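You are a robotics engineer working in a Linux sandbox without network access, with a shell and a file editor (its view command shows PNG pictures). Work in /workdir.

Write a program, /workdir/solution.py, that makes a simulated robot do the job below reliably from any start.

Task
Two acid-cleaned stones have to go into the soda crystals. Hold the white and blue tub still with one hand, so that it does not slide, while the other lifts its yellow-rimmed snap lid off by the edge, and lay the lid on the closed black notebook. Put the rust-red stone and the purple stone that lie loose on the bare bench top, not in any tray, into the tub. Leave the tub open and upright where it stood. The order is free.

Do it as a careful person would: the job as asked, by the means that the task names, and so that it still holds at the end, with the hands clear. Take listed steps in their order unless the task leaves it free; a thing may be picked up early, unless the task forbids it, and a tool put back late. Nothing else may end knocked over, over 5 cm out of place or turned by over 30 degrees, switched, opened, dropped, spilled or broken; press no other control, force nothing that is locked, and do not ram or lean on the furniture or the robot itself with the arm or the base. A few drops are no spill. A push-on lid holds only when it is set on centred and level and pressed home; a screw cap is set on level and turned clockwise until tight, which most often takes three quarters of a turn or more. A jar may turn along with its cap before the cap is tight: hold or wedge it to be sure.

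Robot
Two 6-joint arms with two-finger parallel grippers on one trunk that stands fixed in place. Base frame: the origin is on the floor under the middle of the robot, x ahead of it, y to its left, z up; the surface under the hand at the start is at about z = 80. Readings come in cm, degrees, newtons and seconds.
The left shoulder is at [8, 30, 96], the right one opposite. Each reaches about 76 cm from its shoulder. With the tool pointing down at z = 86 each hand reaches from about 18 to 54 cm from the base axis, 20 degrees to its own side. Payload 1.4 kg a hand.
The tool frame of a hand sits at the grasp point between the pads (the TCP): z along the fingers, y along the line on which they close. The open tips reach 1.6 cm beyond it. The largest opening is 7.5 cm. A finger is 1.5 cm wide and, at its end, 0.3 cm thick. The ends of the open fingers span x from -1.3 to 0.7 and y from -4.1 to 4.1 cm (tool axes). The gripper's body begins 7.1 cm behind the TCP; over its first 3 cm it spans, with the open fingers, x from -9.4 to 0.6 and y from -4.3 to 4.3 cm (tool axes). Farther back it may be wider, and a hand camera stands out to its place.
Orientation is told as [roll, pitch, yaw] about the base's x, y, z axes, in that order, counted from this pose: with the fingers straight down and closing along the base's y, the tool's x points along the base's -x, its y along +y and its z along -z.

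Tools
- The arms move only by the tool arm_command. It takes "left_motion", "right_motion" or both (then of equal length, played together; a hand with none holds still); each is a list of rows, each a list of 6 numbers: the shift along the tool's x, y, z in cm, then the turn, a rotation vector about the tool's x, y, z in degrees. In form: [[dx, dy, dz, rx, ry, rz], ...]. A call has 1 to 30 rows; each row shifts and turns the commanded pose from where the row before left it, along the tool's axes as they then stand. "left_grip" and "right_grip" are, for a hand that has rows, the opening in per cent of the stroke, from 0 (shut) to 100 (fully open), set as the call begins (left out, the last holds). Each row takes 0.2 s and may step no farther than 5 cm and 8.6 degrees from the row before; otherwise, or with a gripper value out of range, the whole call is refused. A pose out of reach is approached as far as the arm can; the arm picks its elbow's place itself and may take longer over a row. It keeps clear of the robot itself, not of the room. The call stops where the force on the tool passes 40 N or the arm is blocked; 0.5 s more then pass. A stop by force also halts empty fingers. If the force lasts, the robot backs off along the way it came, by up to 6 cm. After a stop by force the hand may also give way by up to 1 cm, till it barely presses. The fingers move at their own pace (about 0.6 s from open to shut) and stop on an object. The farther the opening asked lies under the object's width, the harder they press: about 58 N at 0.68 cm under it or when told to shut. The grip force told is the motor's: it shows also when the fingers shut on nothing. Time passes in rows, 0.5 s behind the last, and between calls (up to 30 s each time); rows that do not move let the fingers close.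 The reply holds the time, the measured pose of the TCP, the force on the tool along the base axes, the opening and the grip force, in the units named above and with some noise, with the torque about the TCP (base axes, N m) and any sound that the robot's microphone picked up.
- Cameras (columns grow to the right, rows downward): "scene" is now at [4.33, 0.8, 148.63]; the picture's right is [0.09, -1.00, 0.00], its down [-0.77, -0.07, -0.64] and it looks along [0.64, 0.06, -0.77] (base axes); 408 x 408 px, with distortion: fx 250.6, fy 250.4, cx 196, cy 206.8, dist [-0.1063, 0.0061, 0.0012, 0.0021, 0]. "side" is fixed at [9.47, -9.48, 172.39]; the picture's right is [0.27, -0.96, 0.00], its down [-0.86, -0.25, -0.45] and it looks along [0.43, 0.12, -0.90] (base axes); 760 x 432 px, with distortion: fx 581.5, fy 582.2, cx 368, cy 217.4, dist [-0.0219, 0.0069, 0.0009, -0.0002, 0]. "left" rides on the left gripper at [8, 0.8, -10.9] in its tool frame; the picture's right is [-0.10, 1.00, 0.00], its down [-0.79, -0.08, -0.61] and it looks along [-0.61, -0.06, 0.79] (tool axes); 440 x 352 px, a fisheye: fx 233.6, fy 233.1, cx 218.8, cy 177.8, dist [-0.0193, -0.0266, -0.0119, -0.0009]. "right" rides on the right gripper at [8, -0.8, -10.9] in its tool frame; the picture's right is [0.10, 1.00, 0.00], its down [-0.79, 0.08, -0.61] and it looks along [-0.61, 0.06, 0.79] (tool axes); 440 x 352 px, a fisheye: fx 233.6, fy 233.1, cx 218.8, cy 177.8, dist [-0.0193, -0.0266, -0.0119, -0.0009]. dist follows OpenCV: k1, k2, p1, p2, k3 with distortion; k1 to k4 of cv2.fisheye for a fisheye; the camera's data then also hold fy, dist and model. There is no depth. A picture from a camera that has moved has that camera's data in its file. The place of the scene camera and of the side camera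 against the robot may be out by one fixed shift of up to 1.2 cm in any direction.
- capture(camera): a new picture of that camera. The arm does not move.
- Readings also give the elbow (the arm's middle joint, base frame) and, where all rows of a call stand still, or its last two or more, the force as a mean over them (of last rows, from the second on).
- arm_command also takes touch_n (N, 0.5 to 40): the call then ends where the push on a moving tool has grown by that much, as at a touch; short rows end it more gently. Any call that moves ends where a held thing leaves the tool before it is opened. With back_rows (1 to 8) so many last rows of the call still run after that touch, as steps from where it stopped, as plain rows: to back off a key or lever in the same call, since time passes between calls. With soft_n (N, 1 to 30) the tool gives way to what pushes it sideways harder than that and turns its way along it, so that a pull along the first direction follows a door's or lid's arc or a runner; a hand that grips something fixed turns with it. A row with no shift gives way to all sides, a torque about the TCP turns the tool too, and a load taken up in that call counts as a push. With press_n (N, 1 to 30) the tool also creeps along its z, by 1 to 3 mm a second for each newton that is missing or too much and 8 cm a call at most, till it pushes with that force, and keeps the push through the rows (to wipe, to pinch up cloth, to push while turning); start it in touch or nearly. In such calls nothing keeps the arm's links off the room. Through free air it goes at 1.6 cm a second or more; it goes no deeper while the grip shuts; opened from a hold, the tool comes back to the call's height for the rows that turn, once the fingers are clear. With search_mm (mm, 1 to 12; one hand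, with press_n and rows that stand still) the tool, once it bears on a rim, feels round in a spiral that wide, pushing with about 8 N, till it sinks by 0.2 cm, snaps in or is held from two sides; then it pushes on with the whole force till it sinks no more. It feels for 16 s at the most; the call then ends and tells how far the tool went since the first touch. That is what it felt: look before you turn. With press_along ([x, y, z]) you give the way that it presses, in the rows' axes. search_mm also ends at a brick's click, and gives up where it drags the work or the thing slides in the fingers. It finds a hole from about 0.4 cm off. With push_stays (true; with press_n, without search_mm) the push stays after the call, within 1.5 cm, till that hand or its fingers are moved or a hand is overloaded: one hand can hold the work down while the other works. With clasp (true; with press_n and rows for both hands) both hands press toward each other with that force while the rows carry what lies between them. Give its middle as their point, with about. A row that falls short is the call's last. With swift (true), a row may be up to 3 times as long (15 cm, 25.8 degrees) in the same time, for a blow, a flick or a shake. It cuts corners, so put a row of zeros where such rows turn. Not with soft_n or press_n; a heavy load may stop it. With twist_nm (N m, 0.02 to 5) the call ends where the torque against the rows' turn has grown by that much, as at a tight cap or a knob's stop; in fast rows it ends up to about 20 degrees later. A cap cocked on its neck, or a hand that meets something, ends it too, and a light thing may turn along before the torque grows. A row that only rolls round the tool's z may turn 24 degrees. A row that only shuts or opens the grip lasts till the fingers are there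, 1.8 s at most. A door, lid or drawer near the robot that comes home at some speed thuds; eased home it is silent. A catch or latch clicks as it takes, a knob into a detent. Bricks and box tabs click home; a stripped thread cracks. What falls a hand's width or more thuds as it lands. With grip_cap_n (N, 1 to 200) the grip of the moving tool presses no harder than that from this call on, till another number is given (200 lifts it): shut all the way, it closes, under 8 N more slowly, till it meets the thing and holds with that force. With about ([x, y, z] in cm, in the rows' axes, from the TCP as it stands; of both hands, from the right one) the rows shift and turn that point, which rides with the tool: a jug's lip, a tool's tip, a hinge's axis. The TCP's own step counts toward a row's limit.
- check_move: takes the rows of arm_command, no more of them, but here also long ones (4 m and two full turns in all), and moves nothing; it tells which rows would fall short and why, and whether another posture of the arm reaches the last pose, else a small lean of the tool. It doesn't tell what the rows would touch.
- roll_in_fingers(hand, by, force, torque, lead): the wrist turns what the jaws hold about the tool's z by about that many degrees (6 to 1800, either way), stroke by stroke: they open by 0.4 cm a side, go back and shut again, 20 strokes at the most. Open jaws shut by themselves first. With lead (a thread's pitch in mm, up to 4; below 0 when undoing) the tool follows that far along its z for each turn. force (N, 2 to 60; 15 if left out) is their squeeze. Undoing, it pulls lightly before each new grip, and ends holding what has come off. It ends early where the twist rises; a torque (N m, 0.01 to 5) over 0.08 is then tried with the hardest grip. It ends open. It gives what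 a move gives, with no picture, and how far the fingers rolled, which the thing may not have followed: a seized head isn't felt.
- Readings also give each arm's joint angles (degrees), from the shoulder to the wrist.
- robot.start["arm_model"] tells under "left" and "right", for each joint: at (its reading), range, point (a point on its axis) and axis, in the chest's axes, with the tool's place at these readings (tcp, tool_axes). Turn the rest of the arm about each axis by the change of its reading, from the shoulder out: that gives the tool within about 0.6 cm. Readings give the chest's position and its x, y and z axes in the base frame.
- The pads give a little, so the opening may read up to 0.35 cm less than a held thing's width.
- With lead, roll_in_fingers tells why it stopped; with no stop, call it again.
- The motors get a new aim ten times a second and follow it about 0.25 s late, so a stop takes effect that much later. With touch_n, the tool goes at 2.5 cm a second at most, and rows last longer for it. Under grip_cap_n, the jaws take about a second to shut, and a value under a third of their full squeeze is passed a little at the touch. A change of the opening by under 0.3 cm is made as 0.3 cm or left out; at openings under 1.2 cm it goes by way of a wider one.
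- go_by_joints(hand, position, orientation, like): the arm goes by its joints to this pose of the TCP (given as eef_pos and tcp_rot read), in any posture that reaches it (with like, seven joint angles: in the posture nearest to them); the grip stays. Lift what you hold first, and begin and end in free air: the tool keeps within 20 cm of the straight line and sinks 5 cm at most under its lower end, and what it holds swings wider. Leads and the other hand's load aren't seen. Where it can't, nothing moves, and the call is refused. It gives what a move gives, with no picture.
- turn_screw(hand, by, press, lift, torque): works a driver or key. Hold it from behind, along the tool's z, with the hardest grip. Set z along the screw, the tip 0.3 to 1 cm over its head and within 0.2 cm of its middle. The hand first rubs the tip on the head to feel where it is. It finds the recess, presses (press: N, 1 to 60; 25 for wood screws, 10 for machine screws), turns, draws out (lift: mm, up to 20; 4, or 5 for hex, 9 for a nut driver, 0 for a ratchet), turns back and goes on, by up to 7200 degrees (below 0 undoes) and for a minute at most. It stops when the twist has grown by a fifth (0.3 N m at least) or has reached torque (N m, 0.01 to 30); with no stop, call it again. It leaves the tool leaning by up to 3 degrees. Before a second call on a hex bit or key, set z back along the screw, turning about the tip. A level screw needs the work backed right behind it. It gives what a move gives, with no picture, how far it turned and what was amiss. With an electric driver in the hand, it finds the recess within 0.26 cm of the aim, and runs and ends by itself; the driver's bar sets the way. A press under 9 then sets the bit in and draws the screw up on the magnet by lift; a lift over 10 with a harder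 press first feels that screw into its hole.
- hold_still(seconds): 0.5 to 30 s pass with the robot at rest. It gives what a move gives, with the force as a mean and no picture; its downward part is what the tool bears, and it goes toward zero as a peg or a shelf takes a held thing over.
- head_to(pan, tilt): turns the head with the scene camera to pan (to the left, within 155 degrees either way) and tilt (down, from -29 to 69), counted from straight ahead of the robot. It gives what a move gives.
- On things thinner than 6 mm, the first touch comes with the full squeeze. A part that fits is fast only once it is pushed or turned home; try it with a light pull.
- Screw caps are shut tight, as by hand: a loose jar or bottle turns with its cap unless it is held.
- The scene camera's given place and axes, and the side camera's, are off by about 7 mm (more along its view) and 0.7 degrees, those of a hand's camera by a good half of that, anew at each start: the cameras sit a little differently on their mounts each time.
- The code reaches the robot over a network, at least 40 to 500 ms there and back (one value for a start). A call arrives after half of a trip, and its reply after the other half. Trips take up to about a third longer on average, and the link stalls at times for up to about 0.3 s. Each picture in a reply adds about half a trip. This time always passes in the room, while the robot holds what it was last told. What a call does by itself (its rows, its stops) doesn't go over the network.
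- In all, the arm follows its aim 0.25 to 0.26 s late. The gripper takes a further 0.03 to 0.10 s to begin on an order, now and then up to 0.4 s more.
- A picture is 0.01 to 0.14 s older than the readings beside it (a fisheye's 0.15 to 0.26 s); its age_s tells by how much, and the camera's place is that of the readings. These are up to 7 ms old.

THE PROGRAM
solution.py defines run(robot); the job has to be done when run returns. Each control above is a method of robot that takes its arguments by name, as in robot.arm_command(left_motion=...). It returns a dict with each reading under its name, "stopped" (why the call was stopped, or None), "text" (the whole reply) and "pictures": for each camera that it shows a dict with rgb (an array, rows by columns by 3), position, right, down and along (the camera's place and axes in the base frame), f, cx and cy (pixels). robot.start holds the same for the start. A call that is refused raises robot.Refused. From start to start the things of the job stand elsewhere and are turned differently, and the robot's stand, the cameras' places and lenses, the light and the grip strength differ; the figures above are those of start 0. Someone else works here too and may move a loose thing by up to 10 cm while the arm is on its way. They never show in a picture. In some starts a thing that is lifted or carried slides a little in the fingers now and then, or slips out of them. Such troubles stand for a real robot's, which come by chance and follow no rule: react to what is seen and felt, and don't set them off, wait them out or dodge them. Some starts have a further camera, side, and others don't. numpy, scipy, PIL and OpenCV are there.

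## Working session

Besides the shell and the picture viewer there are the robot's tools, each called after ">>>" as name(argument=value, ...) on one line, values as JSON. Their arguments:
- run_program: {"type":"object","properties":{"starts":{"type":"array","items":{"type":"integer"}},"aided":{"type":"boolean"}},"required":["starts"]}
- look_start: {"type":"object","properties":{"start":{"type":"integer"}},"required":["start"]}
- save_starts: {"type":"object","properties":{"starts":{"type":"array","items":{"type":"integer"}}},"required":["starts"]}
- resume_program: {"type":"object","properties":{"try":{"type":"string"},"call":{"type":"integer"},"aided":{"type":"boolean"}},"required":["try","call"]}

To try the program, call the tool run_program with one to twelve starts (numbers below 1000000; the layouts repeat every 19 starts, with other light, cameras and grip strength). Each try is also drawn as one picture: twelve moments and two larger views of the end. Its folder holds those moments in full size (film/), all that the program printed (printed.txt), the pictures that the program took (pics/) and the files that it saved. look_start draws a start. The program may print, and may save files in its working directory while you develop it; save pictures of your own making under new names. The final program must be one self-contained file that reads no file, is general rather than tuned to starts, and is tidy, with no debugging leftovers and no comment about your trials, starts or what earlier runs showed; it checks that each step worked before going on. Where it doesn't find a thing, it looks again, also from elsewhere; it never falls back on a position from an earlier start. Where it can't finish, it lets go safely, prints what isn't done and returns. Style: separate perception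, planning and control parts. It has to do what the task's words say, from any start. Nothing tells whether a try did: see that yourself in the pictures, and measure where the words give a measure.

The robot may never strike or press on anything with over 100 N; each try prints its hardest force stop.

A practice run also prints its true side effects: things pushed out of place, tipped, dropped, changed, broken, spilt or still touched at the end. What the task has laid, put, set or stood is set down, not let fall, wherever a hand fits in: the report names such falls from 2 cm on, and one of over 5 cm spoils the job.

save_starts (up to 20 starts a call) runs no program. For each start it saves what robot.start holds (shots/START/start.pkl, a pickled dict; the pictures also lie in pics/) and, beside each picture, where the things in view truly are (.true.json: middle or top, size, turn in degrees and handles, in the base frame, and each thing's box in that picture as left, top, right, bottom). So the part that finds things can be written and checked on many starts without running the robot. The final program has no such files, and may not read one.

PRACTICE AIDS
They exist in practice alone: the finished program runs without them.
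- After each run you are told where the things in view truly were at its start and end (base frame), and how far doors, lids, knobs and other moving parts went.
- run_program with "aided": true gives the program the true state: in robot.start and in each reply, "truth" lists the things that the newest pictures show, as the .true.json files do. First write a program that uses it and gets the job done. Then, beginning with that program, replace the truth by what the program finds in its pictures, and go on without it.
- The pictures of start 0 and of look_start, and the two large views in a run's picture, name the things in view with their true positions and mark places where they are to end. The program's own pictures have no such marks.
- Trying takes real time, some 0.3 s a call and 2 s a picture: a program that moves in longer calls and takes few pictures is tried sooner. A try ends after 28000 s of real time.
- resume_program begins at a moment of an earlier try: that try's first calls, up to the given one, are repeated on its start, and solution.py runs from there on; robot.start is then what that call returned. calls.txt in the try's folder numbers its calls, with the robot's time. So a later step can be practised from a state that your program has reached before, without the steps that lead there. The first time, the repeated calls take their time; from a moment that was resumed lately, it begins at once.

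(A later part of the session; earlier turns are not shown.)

>>> run_program(starts=[117,119,121,124,126,128,129,131,132,118,116,127], aided=true)

```text
start 117: the program ran to its end; ended at 227 s after 182 calls; force stops 0; side effects: none; picture: runs/048_start117/film.png
truly, at the start (base frame, cm): soda crystals tub middle [43.7, 14.2, 85.4], turned 67.0 degrees; field-found jasper middle [49.1, -1.0, 81.4], turned 33.0 degrees; field-found fluorite middle [67.0, -2.7, 81.4], turned 14.0 degrees; notebook middle [52.0, 35.0, 80.6], turned -90.0 degrees; lid middle [43.7, 14.2, 90.6], turned 67.0 degrees; microfibre cloth middle [53.1, -55.1, 80.3], its own corners [[36.5, -38.1, 80.3], [36.3, -70.5, 80.4], [68.6, -71.3, 80.3], [68.8, -39.0, 80.5]], 100% lying open; green stilbite note middle [71.2, 28.4, 80.8], its own corners [[69.0, 31.4, 80.8], [68.9, 25.6, 80.8], [74.1, 26.7, 80.8], [73.8, 30.5, 80.8]], 100% lying open; peach stilbite on basalt middle [71.8, 28.2, 82.0], turned -90.0 degrees; red agate geode middle [71.5, 35.5, 81.9], turned -90.0 degrees; nail brush middle [71.0, -41.0, 81.7], turned -80.0 degrees; green bismuth note middle [72.4, 22.0, 80.8], its own corners [[70.1, 24.3, 80.9], [69.6, 20.1, 80.8], [74.8, 19.3, 80.8], [74.6, 24.8, 80.8]], 100% lying open; narrow geode half middle [72.6, 38.2, 81.7], turned -90.0 degrees; bismuth crystal middle [72.2, 20.6, 81.6], turned -90.0 degrees; dark blue dyed geode half middle [71.1, 44.9, 81.7], turned -90.0 degrees; big amethyst cluster middle [71.2, 12.7, 82.9], turned -90.0 degrees; pink geodes note middle [72.5, 45.3, 80.8], its own corners [[69.6, 47.6, 80.8], [70.4, 42.7, 80.8], [74.7, 42.7, 80.8], [75.5, 47.6, 80.8]], 100% lying open
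truly, at the end (base frame, cm): soda crystals tub middle [44.1, 13.7, 85.4], turned 62.0 degrees; field-found jasper middle [44.1, 13.2, 82.9], turned 31.0 degrees; field-found fluorite middle [45.4, 16.3, 83.2], turned 43.0 degrees; lid middle [51.7, 34.6, 81.8], turned 86.0 degrees; notebook middle [51.9, 35.0, 80.6], turned -90.0 degrees; microfibre cloth middle [53.1, -55.1, 80.3], its own corners [[36.5, -38.1, 80.3], [36.3, -70.5, 80.4], [68.6, -71.3, 80.3], [68.8, -39.0, 80.5]], 100% lying open; red agate geode middle [71.5, 35.5, 81.9], turned -90.0 degrees; dark blue dyed geode half middle [71.1, 44.9, 81.7], turned -90.0 degrees; nail brush middle [71.0, -41.0, 81.7], turned -80.0 degrees; narrow geode half middle [72.6, 38.2, 81.7], turned -90.0 degrees; peach stilbite on basalt middle [71.8, 28.2, 82.0], turned -90.0 degrees; green stilbite note middle [71.2, 28.4, 80.8], its own corners [[69.0, 31.4, 80.8], [68.9, 25.6, 80.8], [74.1, 26.7, 80.8], [73.8, 30.5, 80.8]], 100% lying open; pink geodes note middle [72.5, 45.3, 80.8], its own corners [[69.6, 47.6, 80.8], [70.4, 42.7, 80.8], [74.7, 42.7, 80.8], [75.5, 47.6, 80.8]], 100% lying open; teal dyed geode half middle [73.7, 47.2, 81.7], turned -90.0 degrees; small grey geode half middle [75.4, 41.9, 81.6], turned -90.0 degrees; wide pink geode half middle [77.2, 38.1, 82.2], turned -90.0 degrees
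Done.

start 119: the program ran to its end; ended at 340 s after 238 calls; force stops 0; side effects: none; picture: runs/048_start119/film.png
truly, at the start (base frame, cm): soda crystals tub middle [50.1, 11.1, 85.4], turned 61.0 degrees; field-found jasper middle [56.7, -3.5, 81.4], turned 47.0 degrees; field-found fluorite middle [64.0, -15.4, 81.4], turned 74.0 degrees; notebook middle [52.0, 35.0, 80.6], turned -90.0 degrees; lid middle [50.1, 11.1, 90.6], turned 61.0 degrees; microfibre cloth middle [53.1, -55.1, 80.3], its own corners [[36.5, -38.1, 80.3], [36.3, -70.5, 80.4], [68.6, -71.3, 80.3], [68.8, -39.0, 80.5]], 100% lying open; green stilbite note middle [71.2, 28.4, 80.8], its own corners [[69.0, 31.4, 80.8], [68.9, 25.6, 80.8], [74.1, 26.7, 80.8], [73.8, 30.5, 80.8]], 100% lying open; peach stilbite on basalt middle [71.8, 28.2, 82.0], turned -90.0 degrees; red agate geode middle [71.5, 35.5, 81.9], turned -90.0 degrees; small bismuth bar middle [70.3, 19.9, 81.2], turned -90.0 degrees; nail brush middle [71.0, -41.0, 81.7], turned -80.0 degrees; green bismuth note middle [72.4, 22.0, 80.8], its own corners [[70.1, 24.3, 80.9], [69.6, 20.1, 80.8], [74.8, 19.3, 80.8], [74.6, 24.8, 80.8]], 100% lying open; narrow geode half middle [72.6, 38.2, 81.7], turned -90.0 degrees; bismuth crystal middle [72.2, 20.6, 81.6], turned -90.0 degrees; dark blue dyed geode half middle [71.1, 44.9, 81.7], turned -90.0 degrees; big amethyst cluster middle [71.2, 12.7, 82.9], turned -90.0 degrees
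truly, at the end (base frame, cm): soda crystals tub middle [51.9, 9.5, 85.4], turned 66.0 degrees; field-found jasper middle [52.6, 9.2, 82.7], turned 36.0 degrees; field-found fluorite middle [49.7, 10.0, 83.2], turned 86.0 degrees; lid middle [52.0, 34.4, 81.8], turned 80.0 degrees; notebook middle [51.9, 35.1, 80.6], turned -90.0 degrees; microfibre cloth middle [53.1, -55.1, 80.3], its own corners [[36.5, -38.1, 80.3], [36.3, -70.5, 80.4], [68.6, -71.3, 80.3], [68.8, -39.0, 80.5]], 100% lying open; nail brush middle [71.0, -41.0, 81.7], turned -80.0 degrees; red agate geode middle [71.5, 35.5, 81.9], turned -90.0 degrees; dark blue dyed geode half middle [71.1, 44.9, 81.7], turned -90.0 degrees; narrow geode half middle [72.6, 38.2, 81.7], turned -90.0 degrees; peach stilbite on basalt middle [71.8, 28.2, 82.0], turned -90.0 degrees; green stilbite note middle [71.2, 28.4, 80.8], its own corners [[69.0, 31.4, 80.8], [68.9, 25.6, 80.8], [74.1, 26.7, 80.8], [73.8, 30.5, 80.8]], 100% lying open; pink geodes note middle [72.5, 45.3, 80.8], its own corners [[69.6, 47.6, 80.8], [70.4, 42.7, 80.8], [74.7, 42.7, 80.8], [75.5, 47.6, 80.8]], 100% lying open; teal dyed geode half middle [73.7, 47.2, 81.7], turned -90.0 degrees; small bismuth bar middle [70.3, 19.9, 81.2], turned -90.0 degrees; small grey geode half middle [75.4, 41.9, 81.6], turned -90.0 degrees
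Looking again, as the right hand has lost the purple stone.
Done.

start 121: the program ran to its end; ended at 264 s after 208 calls; force stops 0; side effects: none; picture: runs/048_start121/film.png
truly, at the start (base frame, cm): soda crystals tub middle [39.9, 8.7, 85.4], turned 110.0 degrees; field-found jasper middle [39.1, -8.9, 81.4], turned -33.0 degrees; field-found fluorite middle [46.1, -4.0, 81.4], turned -136.0 degrees; notebook middle [47.0, 40.0, 80.6], turned -90.0 degrees; lid middle [39.9, 8.7, 90.6], turned 110.0 degrees; microfibre cloth middle [48.1, -50.1, 80.3], its own corners [[31.5, -33.1, 80.3], [31.3, -65.5, 80.4], [63.6, -66.3, 80.3], [63.8, -34.0, 80.5]], 100% lying open; nail brush middle [66.0, -36.0, 81.7], turned -80.0 degrees; peach stilbite on basalt middle [66.8, 33.2, 82.0], turned -90.0 degrees; big amethyst cluster middle [66.2, 17.7, 82.9], turned -90.0 degrees; alabaster slab middle [70.9, 27.0, 81.4], turned -90.0 degrees; long dark amethyst middle [70.5, 20.9, 82.4], turned -90.0 degrees; blue agate slice middle [71.4, 36.5, 81.1], turned -90.0 degrees; green magnesite note middle [72.3, 28.1, 80.8], its own corners [[69.3, 30.3, 80.9], [70.0, 25.6, 80.8], [74.0, 24.8, 80.8], [74.9, 30.7, 80.8]], 100% lying open; steel pin magnet middle [69.0, -14.0, 81.3], turned -90.0 degrees; white magnesite slab middle [73.3, 27.5, 81.5], turned -90.0 degrees; pale amethyst middle [70.9, 15.9, 82.9], turned -90.0 degrees
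truly, at the end (base frame, cm): soda crystals tub middle [40.1, 9.6, 85.4], turned 113.0 degrees; field-found jasper middle [40.4, 10.6, 82.6], turned -13.0 degrees; field-found fluorite middle [42.2, 11.7, 84.7], turned -112.0 degrees; lid middle [46.9, 39.9, 81.8], turned 135.0 degrees; notebook middle [46.9, 40.1, 80.6], turned -90.0 degrees; microfibre cloth middle [48.1, -50.1, 80.3], its own corners [[31.5, -33.1, 80.3], [31.3, -65.5, 80.4], [63.6, -66.3, 80.3], [63.8, -34.0, 80.5]], 100% lying open; nail brush middle [66.0, -36.0, 81.7], turned -80.0 degrees; wide pink geode half middle [72.2, 43.1, 82.2], turned -90.0 degrees; blue agate slice middle [71.4, 36.5, 81.1], turned -90.0 degrees; big amethyst cluster middle [66.2, 17.7, 82.9], turned -90.0 degrees; alabaster slab middle [70.9, 27.0, 81.4], turned -90.0 degrees; teal dyed geode half middle [68.7, 52.2, 81.7], turned -90.0 degrees; long dark amethyst middle [70.5, 20.9, 82.4], turned -90.0 degrees; green magnesite note middle [72.3, 28.1, 80.8], its own corners [[69.3, 30.3, 80.9], [70.0, 25.6, 80.8], [74.0, 24.8, 80.8], [74.9, 30.7, 80.8]], 100% lying open; green agate note middle [73.9, 36.6, 81.0], its own corners [[70.8, 38.4, 80.8], [71.6, 34.2, 80.8], [75.3, 32.8, 80.8], [76.1, 39.1, 81.9]], 100% lying open; white magnesite slab middle [73.3, 27.5, 81.5], turned -90.0 degrees
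Done.

start 124: the program ran to its end; ended at 293 s after 252 calls; force stops 0; side effects: none; picture: runs/048_start124/film.png
truly, at the start (base frame, cm): soda crystals tub middle [50.5, 13.0, 85.4], turned 133.0 degrees; field-found jasper middle [55.6, -19.7, 81.4], turned -109.0 degrees; field-found fluorite middle [54.9, -7.2, 81.4], turned 121.0 degrees; notebook middle [52.0, 30.0, 80.6], turned -90.0 degrees; lid middle [50.5, 13.0, 90.6], turned 133.0 degrees; red agate geode middle [71.5, 30.5, 81.9], turned -90.0 degrees; green stilbite note middle [71.2, 23.4, 80.8], its own corners [[69.0, 26.4, 80.8], [68.9, 20.6, 80.8], [74.1, 21.7, 80.8], [73.8, 25.5, 80.8]], 100% lying open; dark blue dyed geode half middle [71.1, 39.9, 81.7], turned -90.0 degrees; microfibre cloth middle [53.1, -60.1, 80.3], its own corners [[36.5, -43.1, 80.3], [36.3, -75.5, 80.4], [68.6, -76.3, 80.3], [68.8, -44.0, 80.5]], 100% lying open; peach stilbite on basalt middle [71.8, 23.2, 82.0], turned -90.0 degrees; narrow geode half middle [72.6, 33.2, 81.7], turned -90.0 degrees; pink geodes note middle [72.5, 40.3, 80.8], its own corners [[69.6, 42.6, 80.8], [70.4, 37.7, 80.8], [74.7, 37.7, 80.8], [75.5, 42.6, 80.8]], 100% lying open; steel pin magnet middle [74.0, -24.0, 81.3], turned -90.0 degrees; nail brush middle [71.0, -46.0, 81.7], turned -80.0 degrees; green bismuth note middle [72.4, 17.0, 80.8], its own corners [[70.1, 19.3, 80.9], [69.6, 15.1, 80.8], [74.8, 14.3, 80.8], [74.6, 19.8, 80.8]], 100% lying open; bismuth crystal middle [72.2, 15.6, 81.6], turned -90.0 degrees
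truly, at the end (base frame, cm): soda crystals tub middle [50.1, 13.1, 85.4], turned 128.0 degrees; field-found jasper middle [49.4, 14.5, 83.6], turned -69.0 degrees; field-found fluorite middle [51.7, 12.0, 82.8], turned 159.0 degrees; lid middle [51.5, 29.6, 81.8], turned 162.0 degrees; notebook middle [51.9, 30.1, 80.6], turned -90.0 degrees; nail brush middle [71.0, -46.0, 81.7], turned -80.0 degrees; microfibre cloth middle [53.1, -60.1, 80.3], its own corners [[36.5, -43.1, 80.3], [36.3, -75.5, 80.4], [68.6, -76.3, 80.3], [68.8, -44.0, 80.5]], 100% lying open; dark blue dyed geode half middle [71.1, 39.9, 81.7], turned -90.0 degrees; red agate geode middle [71.5, 30.5, 81.9], turned -90.0 degrees; narrow geode half middle [72.6, 33.2, 81.7], turned -90.0 degrees; round desert rose middle [70.5, 51.0, 82.7], turned -90.0 degrees; steel pin magnet middle [74.0, -24.0, 81.3], turned -90.0 degrees; pink geodes note middle [72.5, 40.3, 80.8], its own corners [[69.6, 42.6, 80.8], [70.4, 37.7, 80.8], [74.7, 37.7, 80.8], [75.5, 42.6, 80.8]], 100% lying open; teal dyed geode half middle [73.7, 42.2, 81.7], turned -90.0 degrees
Done.

start 126: the program ran to its end; ended at 288 s after 193 calls; force stops 0; side effects: none; picture: runs/048_start126/film.png
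truly, at the start (base frame, cm): soda crystals tub middle [44.1, 16.7, 85.4], turned 76.0 degrees; field-found jasper middle [37.5, -9.1, 81.4], turned -104.0 degrees; field-found fluorite middle [52.9, -5.7, 81.4], turned 117.0 degrees; notebook middle [47.0, 35.0, 80.6], turned -90.0 degrees; lid middle [44.1, 16.7, 90.6], turned 76.0 degrees; microfibre cloth middle [48.1, -55.1, 80.3], its own corners [[31.5, -38.1, 80.3], [31.3, -70.5, 80.4], [63.6, -71.3, 80.3], [63.8, -39.0, 80.5]], 100% lying open; green stilbite note middle [66.2, 28.4, 80.8], its own corners [[64.0, 31.4, 80.8], [63.9, 25.6, 80.8], [69.1, 26.7, 80.8], [68.8, 30.5, 80.8]], 100% lying open; peach stilbite on basalt middle [66.8, 28.2, 82.0], turned -90.0 degrees; red agate geode middle [66.5, 35.5, 81.9], turned -90.0 degrees; nail brush middle [66.0, -41.0, 81.7], turned -80.0 degrees; green bismuth note middle [67.4, 22.0, 80.8], its own corners [[65.1, 24.3, 80.9], [64.6, 20.1, 80.8], [69.8, 19.3, 80.8], [69.6, 24.8, 80.8]], 100% lying open; narrow geode half middle [67.6, 38.2, 81.7], turned -90.0 degrees; bismuth crystal middle [67.2, 20.6, 81.6], turned -90.0 degrees; dark blue dyed geode half middle [66.1, 44.9, 81.7], turned -90.0 degrees; steel pin magnet middle [69.0, -19.0, 81.3], turned -90.0 degrees; big amethyst cluster middle [66.2, 12.7, 82.9], turned -90.0 degrees
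truly, at the end (base frame, cm): soda crystals tub middle [44.3, 16.0, 85.4], turned 74.0 degrees; field-found jasper middle [46.4, 15.0, 82.9], turned -49.0 degrees; field-found fluorite middle [43.1, 15.5, 83.2], turned 161.0 degrees; lid middle [46.5, 34.3, 81.8], turned 98.0 degrees; nail brush middle [66.0, -41.0, 81.7], turned -80.0 degrees; notebook middle [47.0, 35.0, 80.6], turned -90.0 degrees; microfibre cloth middle [48.1, -55.1, 80.3], its own corners [[31.5, -38.1, 80.3], [31.3, -70.5, 80.4], [63.6, -71.3, 80.3], [63.8, -39.0, 80.5]], 100% lying open; red agate geode middle [66.5, 35.5, 81.9], turned -90.0 degrees; steel pin magnet middle [69.0, -19.0, 81.3], turned -90.0 degrees; narrow geode half middle [67.6, 38.2, 81.7], turned -90.0 degrees; dark blue dyed geode half middle [66.1, 44.9, 81.7], turned -90.0 degrees; peach stilbite on basalt middle [66.8, 28.2, 82.0], turned -90.0 degrees; green stilbite note middle [66.2, 28.4, 80.8], its own corners [[64.0, 31.4, 80.8], [63.9, 25.6, 80.8], [69.1, 26.7, 80.8], [68.8, 30.5, 80.8]], 100% lying open; pink geodes note middle [67.5, 45.3, 80.8], its own corners [[64.6, 47.6, 80.8], [65.4, 42.7, 80.8], [69.7, 42.7, 80.8], [70.5, 47.6, 80.8]], 100% lying open; teal dyed geode half middle [68.7, 47.2, 81.7], turned -90.0 degrees; small grey geode half middle [70.4, 41.9, 81.6], turned -90.0 degrees
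Done.

start 128: the program ran to its end; ended at 228 s after 195 calls; force stops 0; side effects: none; picture: runs/048_start128/film.png
truly, at the start (base frame, cm): soda crystals tub middle [43.0, 12.3, 85.4], turned -30.0 degrees; field-found jasper middle [56.7, -13.6, 81.4], turned -64.0 degrees; field-found fluorite middle [55.1, -1.2, 81.4], turned 47.0 degrees; notebook middle [52.0, 35.0, 80.6], turned -90.0 degrees; lid middle [43.0, 12.3, 90.6], turned -30.0 degrees; microfibre cloth middle [53.1, -55.1, 80.3], its own corners [[36.5, -38.1, 80.3], [36.3, -70.5, 80.4], [68.6, -71.3, 80.3], [68.8, -39.0, 80.5]], 100% lying open; green stilbite note middle [71.2, 28.4, 80.8], its own corners [[69.0, 31.4, 80.8], [68.9, 25.6, 80.8], [74.1, 26.7, 80.8], [73.8, 30.5, 80.8]], 100% lying open; peach stilbite on basalt middle [71.8, 28.2, 82.0], turned -90.0 degrees; red agate geode middle [71.5, 35.5, 81.9], turned -90.0 degrees; nail brush middle [71.0, -41.0, 81.7], turned -80.0 degrees; green bismuth note middle [72.4, 22.0, 80.8], its own corners [[70.1, 24.3, 80.9], [69.6, 20.1, 80.8], [74.8, 19.3, 80.8], [74.6, 24.8, 80.8]], 100% lying open; narrow geode half middle [72.6, 38.2, 81.7], turned -90.0 degrees; bismuth crystal middle [72.2, 20.6, 81.6], turned -90.0 degrees; dark blue dyed geode half middle [71.1, 44.9, 81.7], turned -90.0 degrees; big amethyst cluster middle [71.2, 12.7, 82.9], turned -90.0 degrees; pink geodes note middle [72.5, 45.3, 80.8], its own corners [[69.6, 47.6, 80.8], [70.4, 42.7, 80.8], [74.7, 42.7, 80.8], [75.5, 47.6, 80.8]], 100% lying open
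truly, at the end (base frame, cm): soda crystals tub middle [44.3, 11.5, 85.4], turned -29.0 degrees; field-found jasper middle [45.7, 12.5, 82.9], turned -32.0 degrees; field-found fluorite middle [44.0, 8.6, 82.5], turned -58.0 degrees; lid middle [52.2, 34.1, 81.8], turned -12.0 degrees; notebook middle [52.0, 35.0, 80.6], turned -90.0 degrees; red agate geode middle [71.5, 35.5, 81.9], turned -90.0 degrees; dark blue dyed geode half middle [71.1, 44.9, 81.7], turned -90.0 degrees; narrow geode half middle [72.6, 38.2, 81.7], turned -90.0 degrees; peach stilbite on basalt middle [71.8, 28.2, 82.0], turned -90.0 degrees; microfibre cloth middle [53.1, -55.1, 80.3], its own corners [[36.5, -38.1, 80.3], [36.3, -70.5, 80.4], [68.6, -71.3, 80.3], [68.8, -39.0, 80.5]], 100% lying open; green stilbite note middle [71.2, 28.4, 80.8], its own corners [[69.0, 31.4, 80.8], [68.9, 25.6, 80.8], [74.1, 26.7, 80.8], [73.8, 30.5, 80.8]], 100% lying open; pink geodes note middle [72.5, 45.3, 80.8], its own corners [[69.6, 47.6, 80.8], [70.4, 42.7, 80.8], [74.7, 42.7, 80.8], [75.5, 47.6, 80.8]], 100% lying open; nail brush middle [71.0, -41.0, 81.7], turned -80.0 degrees; teal dyed geode half middle [73.7, 47.2, 81.7], turned -90.0 degrees; small grey geode half middle [75.4, 41.9, 81.6], turned -90.0 degrees; wide pink geode half middle [77.2, 38.1, 82.2], turned -90.0 degrees
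Done.

start 129: the program ran to its end; ended at 363 s after 244 calls; force stops 0; side effects: none; picture: runs/048_start129/film.png
truly, at the start (base frame, cm): soda crystals tub middle [55.7, 6.6, 85.4], turned -178.0 degrees; field-found jasper middle [58.2, -5.6, 81.4], turned 172.0 degrees; field-found fluorite middle [62.9, -13.7, 81.4], turned -168.0 degrees; notebook middle [52.0, 30.0, 80.6], turned -90.0 degrees; lid middle [55.7, 6.6, 90.6], turned -178.0 degrees; red agate geode middle [71.5, 30.5, 81.9], turned -90.0 degrees; green stilbite note middle [71.2, 23.4, 80.8], its own corners [[69.0, 26.4, 80.8], [68.9, 20.6, 80.8], [74.1, 21.7, 80.8], [73.8, 25.5, 80.8]], 100% lying open; dark blue dyed geode half middle [71.1, 39.9, 81.7], turned -90.0 degrees; peach stilbite on basalt middle [71.8, 23.2, 82.0], turned -90.0 degrees; microfibre cloth middle [53.1, -60.1, 80.3], its own corners [[36.5, -43.1, 80.3], [36.3, -75.5, 80.4], [68.6, -76.3, 80.3], [68.8, -44.0, 80.5]], 100% lying open; narrow geode half middle [72.6, 33.2, 81.7], turned -90.0 degrees; small bismuth bar middle [70.3, 14.9, 81.2], turned -90.0 degrees; pink geodes note middle [72.5, 40.3, 80.8], its own corners [[69.6, 42.6, 80.8], [70.4, 37.7, 80.8], [74.7, 37.7, 80.8], [75.5, 42.6, 80.8]], 100% lying open; nail brush middle [71.0, -46.0, 81.7], turned -80.0 degrees; steel pin magnet middle [74.0, -24.0, 81.3], turned -90.0 degrees; green bismuth note middle [72.4, 17.0, 80.8], its own corners [[70.1, 19.3, 80.9], [69.6, 15.1, 80.8], [74.8, 14.3, 80.8], [74.6, 19.8, 80.8]], 100% lying open
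truly, at the end (base frame, cm): soda crystals tub middle [56.1, 6.0, 85.4], turned -179.0 degrees; field-found jasper middle [58.1, 5.2, 82.7], turned 135.0 degrees; field-found fluorite middle [56.0, 2.6, 83.5], turned -133.0 degrees; lid middle [51.6, 29.4, 81.8], turned -150.0 degrees; notebook middle [51.9, 30.1, 80.6], turned -90.0 degrees; dark blue dyed geode half middle [71.1, 39.9, 81.7], turned -90.0 degrees; nail brush middle [71.0, -46.0, 81.7], turned -80.0 degrees; red agate geode middle [71.5, 30.5, 81.9], turned -90.0 degrees; narrow geode half middle [72.6, 33.2, 81.7], turned -90.0 degrees; microfibre cloth middle [53.1, -60.1, 80.3], its own corners [[36.5, -43.1, 80.3], [36.3, -75.5, 80.4], [68.6, -76.3, 80.3], [68.8, -44.0, 80.5]], 100% lying open; round desert rose middle [70.5, 51.0, 82.7], turned -90.0 degrees; pink geodes note middle [72.5, 40.3, 80.8], its own corners [[69.6, 42.6, 80.8], [70.4, 37.7, 80.8], [74.7, 37.7, 80.8], [75.5, 42.6, 80.8]], 100% lying open; teal dyed geode half middle [73.7, 42.2, 81.7], turned -90.0 degrees; peach stilbite on basalt middle [71.8, 23.2, 82.0], turned -90.0 degrees; small grey geode half middle [75.4, 36.9, 81.6], turned -90.0 degrees; green stilbite note middle [71.2, 23.4, 80.8], its own corners [[69.0, 26.4, 80.8], [68.9, 20.6, 80.8], [74.1, 21.7, 80.8], [73.8, 25.5, 80.8]], 100% lying open
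Looking again, as the left hand has lost the purple stone.
Done.

start 131: the program ran to its end; ended at 261 s after 170 calls; force stops 0; side effects: none; picture: runs/048_start131/film.png
truly, at the start (base frame, cm): soda crystals tub middle [42.3, 13.0, 85.4], turned 176.0 degrees; field-found jasper middle [46.5, -10.2, 81.4], turned -144.0 degrees; field-found fluorite middle [64.1, -12.4, 81.4], turned 164.0 degrees; notebook middle [52.0, 35.0, 80.6], turned -90.0 degrees; lid middle [42.3, 13.0, 90.6], turned 176.0 degrees; microfibre cloth middle [53.1, -55.1, 80.3], its own corners [[36.5, -38.1, 80.3], [36.3, -70.5, 80.4], [68.6, -71.3, 80.3], [68.8, -39.0, 80.5]], 100% lying open; green stilbite note middle [71.2, 28.4, 80.8], its own corners [[69.0, 31.4, 80.8], [68.9, 25.6, 80.8], [74.1, 26.7, 80.8], [73.8, 30.5, 80.8]], 100% lying open; peach stilbite on basalt middle [71.8, 28.2, 82.0], turned -90.0 degrees; red agate geode middle [71.5, 35.5, 81.9], turned -90.0 degrees; small bismuth bar middle [70.3, 19.9, 81.2], turned -90.0 degrees; nail brush middle [71.0, -41.0, 81.7], turned -80.0 degrees; green bismuth note middle [72.4, 22.0, 80.8], its own corners [[70.1, 24.3, 80.9], [69.6, 20.1, 80.8], [74.8, 19.3, 80.8], [74.6, 24.8, 80.8]], 100% lying open; narrow geode half middle [72.6, 38.2, 81.7], turned -90.0 degrees; bismuth crystal middle [72.2, 20.6, 81.6], turned -90.0 degrees; dark blue dyed geode half middle [71.1, 44.9, 81.7], turned -90.0 degrees; big amethyst cluster middle [71.2, 12.7, 82.9], turned -90.0 degrees
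truly, at the end (base frame, cm): soda crystals tub middle [43.4, 12.2, 85.4], turned 177.0 degrees; field-found jasper middle [43.2, 11.7, 83.0], turned -130.0 degrees; field-found fluorite middle [45.0, 15.0, 83.0], turned 157.0 degrees; lid middle [51.8, 34.3, 81.8], turned -162.0 degrees; notebook middle [51.9, 35.0, 80.6], turned -90.0 degrees; red agate geode middle [71.5, 35.5, 81.9], turned -90.0 degrees; microfibre cloth middle [53.1, -55.1, 80.3], its own corners [[36.5, -38.1, 80.3], [36.3, -70.5, 80.4], [68.6, -71.3, 80.3], [68.8, -39.0, 80.5]], 100% lying open; dark blue dyed geode half middle [71.1, 44.9, 81.7], turned -90.0 degrees; narrow geode half middle [72.6, 38.2, 81.7], turned -90.0 degrees; peach stilbite on basalt middle [71.8, 28.2, 82.0], turned -90.0 degrees; green stilbite note middle [71.2, 28.4, 80.8], its own corners [[69.0, 31.4, 80.8], [68.9, 25.6, 80.8], [74.1, 26.7, 80.8], [73.8, 30.5, 80.8]], 100% lying open; nail brush middle [71.0, -41.0, 81.7], turned -80.0 degrees; pink geodes note middle [72.5, 45.3, 80.8], its own corners [[69.6, 47.6, 80.8], [70.4, 42.7, 80.8], [74.7, 42.7, 80.8], [75.5, 47.6, 80.8]], 100% lying open; teal dyed geode half middle [73.7, 47.2, 81.7], turned -90.0 degrees; small bismuth bar middle [70.3, 19.9, 81.2], turned -90.0 degrees; small grey geode half middle [75.4, 41.9, 81.6], turned -90.0 degrees
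Done.

start 132: the program ran to its end; ended at 238 s after 181 calls; force stops 0; side effects: none; picture: runs/048_start132/film.png
truly, at the start (base frame, cm): soda crystals tub middle [56.3, 14.1, 85.4], turned 68.0 degrees; field-found jasper middle [54.2, 0.4, 81.4], turned 60.0 degrees; field-found fluorite middle [62.7, -3.9, 81.4], turned -20.0 degrees; notebook middle [52.0, 40.0, 80.6], turned -90.0 degrees; lid middle [56.3, 14.1, 90.6], turned 68.0 degrees; microfibre cloth middle [53.1, -50.1, 80.3], its own corners [[36.5, -33.1, 80.3], [36.3, -65.5, 80.4], [68.6, -66.3, 80.3], [68.8, -34.0, 80.5]], 100% lying open; nail brush middle [71.0, -36.0, 81.7], turned -80.0 degrees; green stilbite note middle [71.2, 33.4, 80.8], its own corners [[69.0, 36.4, 80.8], [68.9, 30.6, 80.8], [74.1, 31.7, 80.8], [73.8, 35.5, 80.8]], 100% lying open; peach stilbite on basalt middle [71.8, 33.2, 82.0], turned -90.0 degrees; green bismuth note middle [72.4, 27.0, 80.8], its own corners [[70.1, 29.3, 80.9], [69.6, 25.1, 80.8], [74.8, 24.3, 80.8], [74.6, 29.8, 80.8]], 100% lying open; bismuth crystal middle [72.2, 25.6, 81.6], turned -90.0 degrees; red agate geode middle [71.5, 40.5, 81.9], turned -90.0 degrees; big amethyst cluster middle [71.2, 17.7, 82.9], turned -90.0 degrees; narrow geode half middle [72.6, 43.2, 81.7], turned -90.0 degrees; alabaster slab middle [75.9, 27.0, 81.4], turned -90.0 degrees; long dark amethyst middle [75.5, 20.9, 82.4], turned -90.0 degrees
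truly, at the end (base frame, cm): soda crystals tub middle [56.9, 13.6, 85.4], turned 70.0 degrees; field-found jasper middle [58.0, 13.6, 82.8], turned 53.0 degrees; field-found fluorite middle [59.1, 11.3, 83.8], turned 1.0 degrees; lid middle [51.8, 39.4, 81.8], turned 99.0 degrees; notebook middle [52.0, 40.0, 80.6], turned -90.0 degrees; microfibre cloth middle [53.1, -50.1, 80.3], its own corners [[36.5, -33.1, 80.3], [36.3, -65.5, 80.4], [68.6, -66.3, 80.3], [68.8, -34.0, 80.5]], 100% lying open; peach stilbite on basalt middle [71.8, 33.2, 82.0], turned -90.0 degrees; red agate geode middle [71.5, 40.5, 81.9], turned -90.0 degrees; nail brush middle [71.0, -36.0, 81.7], turned -80.0 degrees; green stilbite note middle [71.2, 33.4, 80.8], its own corners [[69.0, 36.4, 80.8], [68.9, 30.6, 80.8], [74.1, 31.7, 80.8], [73.8, 35.5, 80.8]], 100% lying open; narrow geode half middle [72.6, 43.2, 81.7], turned -90.0 degrees; dark blue dyed geode half middle [71.1, 49.9, 81.7], turned -90.0 degrees; bismuth crystal middle [72.2, 25.6, 81.6], turned -90.0 degrees; green bismuth note middle [72.4, 27.0, 80.8], its own corners [[70.1, 29.3, 80.9], [69.6, 25.1, 80.8], [74.8, 24.3, 80.8], [74.6, 29.8, 80.8]], 100% lying open; big amethyst cluster middle [71.2, 17.7, 82.9], turned -90.0 degrees
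Done.

start 118: the program ran to its end; ended at 347 s after 215 calls; force stops 0; side effects: none; picture: runs/048_start118/film.png
truly, at the start (base frame, cm): soda crystals tub middle [53.0, 16.8, 85.4], turned -8.0 degrees; field-found jasper middle [43.3, -9.4, 81.4], turned 131.0 degrees; field-found fluorite middle [64.4, -7.5, 81.4], turned -88.0 degrees; notebook middle [47.0, 35.0, 80.6], turned -90.0 degrees; lid middle [53.0, 16.8, 90.6], turned -8.0 degrees; microfibre cloth middle [48.1, -55.1, 80.3], its own corners [[31.5, -38.1, 80.3], [31.3, -70.5, 80.4], [63.6, -71.3, 80.3], [63.8, -39.0, 80.5]], 100% lying open; green stilbite note middle [66.2, 28.4, 80.8], its own corners [[64.0, 31.4, 80.8], [63.9, 25.6, 80.8], [69.1, 26.7, 80.8], [68.8, 30.5, 80.8]], 100% lying open; peach stilbite on basalt middle [66.8, 28.2, 82.0], turned -90.0 degrees; red agate geode middle [66.5, 35.5, 81.9], turned -90.0 degrees; nail brush middle [66.0, -41.0, 81.7], turned -80.0 degrees; green bismuth note middle [67.4, 22.0, 80.8], its own corners [[65.1, 24.3, 80.9], [64.6, 20.1, 80.8], [69.8, 19.3, 80.8], [69.6, 24.8, 80.8]], 100% lying open; narrow geode half middle [67.6, 38.2, 81.7], turned -90.0 degrees; bismuth crystal middle [67.2, 20.6, 81.6], turned -90.0 degrees; dark blue dyed geode half middle [66.1, 44.9, 81.7], turned -90.0 degrees; steel pin magnet middle [69.0, -19.0, 81.3], turned -90.0 degrees; big amethyst cluster middle [66.2, 12.7, 82.9], turned -90.0 degrees
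truly, at the end (base frame, cm): soda crystals tub middle [53.4, 16.5, 85.4], turned -9.0 degrees; field-found jasper middle [54.0, 16.1, 82.8], turned 165.0 degrees; field-found fluorite middle [54.3, 19.1, 83.1], turned 6.0 degrees; lid middle [46.8, 34.2, 81.8], turned 18.0 degrees; notebook middle [47.0, 35.0, 80.6], turned -90.0 degrees; nail brush middle [66.0, -41.0, 81.7], turned -80.0 degrees; microfibre cloth middle [48.1, -55.1, 80.3], its own corners [[31.5, -38.1, 80.3], [31.3, -70.5, 80.4], [63.6, -71.3, 80.3], [63.8, -39.0, 80.5]], 100% lying open; red agate geode middle [66.5, 35.5, 81.9], turned -90.0 degrees; narrow geode half middle [67.6, 38.2, 81.7], turned -90.0 degrees; dark blue dyed geode half middle [66.1, 44.9, 81.7], turned -90.0 degrees; peach stilbite on basalt middle [66.8, 28.2, 82.0], turned -90.0 degrees; green stilbite note middle [66.2, 28.4, 80.8], its own corners [[64.0, 31.4, 80.8], [63.9, 25.6, 80.8], [69.1, 26.7, 80.8], [68.8, 30.5, 80.8]], 100% lying open; pink geodes note middle [67.5, 45.3, 80.8], its own corners [[64.6, 47.6, 80.8], [65.4, 42.7, 80.8], [69.7, 42.7, 80.8], [70.5, 47.6, 80.8]], 100% lying open; teal dyed geode half middle [68.7, 47.2, 81.7], turned -90.0 degrees; small grey geode half middle [70.4, 41.9, 81.6], turned -90.0 degrees; wide pink geode half middle [72.2, 38.1, 82.2], turned -90.0 degrees
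Done.

start 116: the program ran to its end; ended at 266 s after 176 calls; force stops 0; side effects: soda tub was pushed out of place; soda tub was dropped, not set down; picture: runs/048_start116/film.png
truly, at the start (base frame, cm): soda crystals tub middle [42.9, -0.4, 85.4], turned 160.0 degrees; field-found jasper middle [56.8, -21.0, 81.4], turned -24.0 degrees; field-found fluorite middle [57.6, 2.6, 81.4], turned 76.0 degrees; notebook middle [47.0, 30.0, 80.6], turned -90.0 degrees; red agate geode middle [66.5, 30.5, 81.9], turned -90.0 degrees; green stilbite note middle [66.2, 23.4, 80.8], its own corners [[64.0, 26.4, 80.8], [63.9, 20.6, 80.8], [69.1, 21.7, 80.8], [68.8, 25.5, 80.8]], 100% lying open; dark blue dyed geode half middle [66.1, 39.9, 81.7], turned -90.0 degrees; narrow geode half middle [67.6, 33.2, 81.7], turned -90.0 degrees; peach stilbite on basalt middle [66.8, 23.2, 82.0], turned -90.0 degrees; lid middle [42.9, -0.4, 90.6], turned 160.0 degrees; pink geodes note middle [67.5, 40.3, 80.8], its own corners [[64.6, 42.6, 80.8], [65.4, 37.7, 80.8], [69.7, 37.7, 80.8], [70.5, 42.6, 80.8]], 100% lying open; steel pin magnet middle [69.0, -24.0, 81.3], turned -90.0 degrees; nail brush middle [66.0, -46.0, 81.7], turned -80.0 degrees; green bismuth note middle [67.4, 17.0, 80.8], its own corners [[65.1, 19.3, 80.9], [64.6, 15.1, 80.8], [69.8, 14.3, 80.8], [69.6, 19.8, 80.8]], 100% lying open; teal dyed geode half middle [68.7, 42.2, 81.7], turned -90.0 degrees; bismuth crystal middle [67.2, 15.6, 81.6], turned -90.0 degrees
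truly, at the end (base frame, cm): soda crystals tub middle [46.4, -34.2, 85.4], turned 106.0 degrees; field-found jasper middle [47.2, -35.2, 82.6], turned -84.0 degrees; field-found fluorite middle [57.6, 2.6, 81.4], turned 76.0 degrees; lid middle [46.6, 29.3, 81.8], turned -179.0 degrees; notebook middle [47.0, 30.0, 80.6], turned -90.0 degrees; dark blue dyed geode half middle [66.1, 39.9, 81.7], turned -90.0 degrees; red agate geode middle [66.5, 30.5, 81.9], turned -90.0 degrees; narrow geode half middle [67.6, 33.2, 81.7], turned -90.0 degrees; nail brush middle [66.0, -46.0, 81.7], turned -80.0 degrees; teal dyed geode half middle [68.7, 42.2, 81.7], turned -90.0 degrees; pink geodes note middle [67.5, 40.3, 80.8], its own corners [[64.6, 42.6, 80.8], [65.4, 37.7, 80.8], [69.7, 37.7, 80.8], [70.5, 42.6, 80.8]], 100% lying open; round desert rose middle [65.5, 51.0, 82.7], turned -90.0 degrees; small grey geode half middle [70.4, 36.9, 81.6], turned -90.0 degrees; peach stilbite on basalt middle [66.8, 23.2, 82.0], turned -90.0 degrees; wide pink geode half middle [72.2, 33.1, 82.2], turned -90.0 degrees; gypsum fan middle [68.3, 49.5, 82.3], turned -90.0 degrees
Looking again, as the tub isn't seen.
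Looking again, as the tub isn't seen.
Looking again, as the tub isn't seen.
Looking again, as the tub isn't seen.
Looking again, as the tub isn't seen.
Looking again, as the tub isn't seen.
Looking again, as the tub isn't seen.
Looking again, as the tub isn't seen.
Not done: the purple stone isn't in the tub.

start 127: the program ran to its end; ended at 293 s after 186 calls; force stops 0; side effects: none; picture: runs/048_start127/film.png
truly, at the start (base frame, cm): soda crystals tub middle [46.9, -0.1, 85.4], turned -171.0 degrees; field-found jasper middle [58.6, -0.6, 81.4], turned 86.0 degrees; field-found fluorite middle [67.3, -2.0, 81.4], turned -122.0 degrees; notebook middle [52.0, 35.0, 80.6], turned -90.0 degrees; microfibre cloth middle [53.1, -55.1, 80.3], its own corners [[36.5, -38.1, 80.3], [36.3, -70.5, 80.4], [68.6, -71.3, 80.3], [68.8, -39.0, 80.5]], 100% lying open; lid middle [46.9, -0.1, 90.6], turned -171.0 degrees; green stilbite note middle [71.2, 28.4, 80.8], its own corners [[69.0, 31.4, 80.8], [68.9, 25.6, 80.8], [74.1, 26.7, 80.8], [73.8, 30.5, 80.8]], 100% lying open; peach stilbite on basalt middle [71.8, 28.2, 82.0], turned -90.0 degrees; small bismuth bar middle [70.3, 19.9, 81.2], turned -90.0 degrees; red agate geode middle [71.5, 35.5, 81.9], turned -90.0 degrees; nail brush middle [71.0, -41.0, 81.7], turned -80.0 degrees; green bismuth note middle [72.4, 22.0, 80.8], its own corners [[70.1, 24.3, 80.9], [69.6, 20.1, 80.8], [74.8, 19.3, 80.8], [74.6, 24.8, 80.8]], 100% lying open; narrow geode half middle [72.6, 38.2, 81.7], turned -90.0 degrees; bismuth crystal middle [72.2, 20.6, 81.6], turned -90.0 degrees; dark blue dyed geode half middle [71.1, 44.9, 81.7], turned -90.0 degrees; big amethyst cluster middle [71.2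, 12.7, 82.9], turned -90.0 degrees
truly, at the end (base frame, cm): soda crystals tub middle [45.9, -1.2, 85.4], turned -171.0 degrees; field-found jasper middle [42.7, -1.3, 83.0], turned 83.0 degrees; field-found fluorite middle [46.2, -1.3, 82.7], turned -113.0 degrees; lid middle [51.4, 34.3, 81.8], turned -148.0 degrees; notebook middle [51.9, 35.1, 80.6], turned -90.0 degrees; microfibre cloth middle [53.1, -55.1, 80.3], its own corners [[36.5, -38.1, 80.3], [36.3, -70.5, 80.4], [68.6, -71.3, 80.3], [68.8, -39.0, 80.5]], 100% lying open; nail brush middle [71.0, -41.0, 81.7], turned -80.0 degrees; red agate geode middle [71.5, 35.5, 81.9], turned -90.0 degrees; dark blue dyed geode half middle [71.1, 44.9, 81.7], turned -90.0 degrees; narrow geode half middle [72.6, 38.2, 81.7], turned -90.0 degrees; peach stilbite on basalt middle [71.8, 28.2, 82.0], turned -90.0 degrees; green stilbite note middle [71.2, 28.4, 80.8], its own corners [[69.0, 31.4, 80.8], [68.9, 25.6, 80.8], [74.1, 26.7, 80.8], [73.8, 30.5, 80.8]], 100% lying open; pink geodes note middle [72.5, 45.3, 80.8], its own corners [[69.6, 47.6, 80.8], [70.4, 42.7, 80.8], [74.7, 42.7, 80.8], [75.5, 47.6, 80.8]], 100% lying open; teal dyed geode half middle [73.7, 47.2, 81.7], turned -90.0 degrees; small bismuth bar middle [70.3, 19.9, 81.2], turned -90.0 degrees; small grey geode half middle [75.4, 41.9, 81.6], turned -90.0 degrees
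Looking again, as the rust-red stone isn't where it was seen.
Done.
```

```bash
cd /workdir && grep -v -E "missed|TROUBLE" runs/048_start116/dbg.txt | tail -n +14 | cut -c1-200 | head -30
```

```text
[11] left shut 0.94 foot [43.14 -1.84 80.27] tilt [-1.7 1.09] tcp [-0.34 7.2 9.05] | T[42.7 -0.5 85.4]/0 L[42.7 -0.5 90.6]/0
[11] thumb w0.11 phi92 gap0.00 h8.83 lean6.4 [-0. 10. -1.] [-2. -8. 1.] 
[12] left shut 0.94 foot [42.86 -2.08 80.37] tilt [-1.83 1.15] tcp [-0.3 7.19 9.03] | T[42.5 -0.5 85.4]/0 L[42.5 -0.5 90.6]/0
[12] thumb w0.11 phi92 gap-0.01 h8.82 lean6.0 [ 0. 18. -2.] [ -0. -17. 1.] 
[12] pried heard: pop 1.45 | T[42.4 -0.5 85.4]/0 L[42.4 -0.5 90.8]/1
[13] left ajar 0.93 foot [43.54 -1.36 80.14] tilt [-1.55 0.76] tcp [0.02 9.44 9.61] | T[42.7 -0.5 85.4]/0 L[42.7 -0.5 90.7]/0
[14] left ajar 0.92 foot [43.47 -1.59 80.22] tilt [-1.63 0.63] tcp [-2.77 8.59 11.08] 
[15] left ajar 0.90 foot [43.43 -1.69 80.21] tilt [-1.52 0.81] tcp [-2.17 6.87 11.45] 
[15] pinched 0.83 | T[42.9 -0.8 85.4]/0 L[42.9 -0.9 90.8]/1
[16] right ajar 0.91 foot [43.62 0.24 80.61] tilt [-3.48 -2.5 ] tcp [ 0.14 -6.02 8.32] | L[42.8 -1.2 94.1]/3
[17] lifted 0.83 | L[41.7 1.4 96.9]/2
[18] notebook 0.79 -45 [47.25 30.3 79.21] [-0.48 -2.37] 0.83 | L[47.6 27.8 92.0]/24
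[19] notebook 0.64 -45 [47.23 30.47 78.99] [ 0.73 -1.58] 0.83 | L[46.5 28.8 87.3]/25
[20] low | L[46.8 29.4 82.0]/2
[21] scene 0.85 foot [43.69 -1.06] nb [47.75 29.5 ] lid [47.5 29.25 82.15] rust [ 57.66 -22.02] 1.00 | L[46.6 29.3 81.8]/0
[22] scene 0.84 foot [43.53 -0.31] nb [47.5 30.25] lid [47.5 30. 82.15] rust [ 57.43 -21.09] 1.00 
[22] pick rust-red stone right az10/dip68 7.50 5.00 direct 
[23] right near [ 57.43 -21.09 81.4 ] rust [ 56.28 -21.45] rust [ 56.39 -21.4 ] 
[23] regrasp az10/dip68 7.50 5.00 
[24] right near [ 56.39 -21.4 81.4 ] rust [ 56.12 -21.36] rust [ 56.06 -21.27] 
[24] touch 79.81 [0.46 0.51 0.69 0.52 0.33 0.03 0.04] [-4. -0. 6.] 
[25] at stone [-0.02 -0.16 0. ] 
[26] held 3.19 3.19 | J[56.4 -21.1 83.4]/2
[27] right open 0.89 foot [43.34 -0.49 79.81] tilt [-0.49 -0.17] tcp [-2.7 -2.02 20.37] | J[40.5 -2.2 99.8]/3
[27] release 4.90 [0.33 0.26 5.5 ] az38/dip66 
[28] right open 0.98 foot [43.62 -0.78 79.87] tilt [-0.52 -0.12] tcp [ 0.39 0.6 14.48] | J[43.8 0.1 94.0]/4
[28] HELD [-0.32 -0.08 0.73] 
[29] right open 0.63 foot [43.54 -0.71 79.94] tilt [0. 0.11] tcp [0.26 0.06 5.39] | J[43.7 -0.3 85.0]/3
[29] in [-0.07 -0.2 -0.11] 3.17 
[30] out | T[42.3 -1.2 93.0]/4 J[43.4 -0.7 90.8]/9
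```

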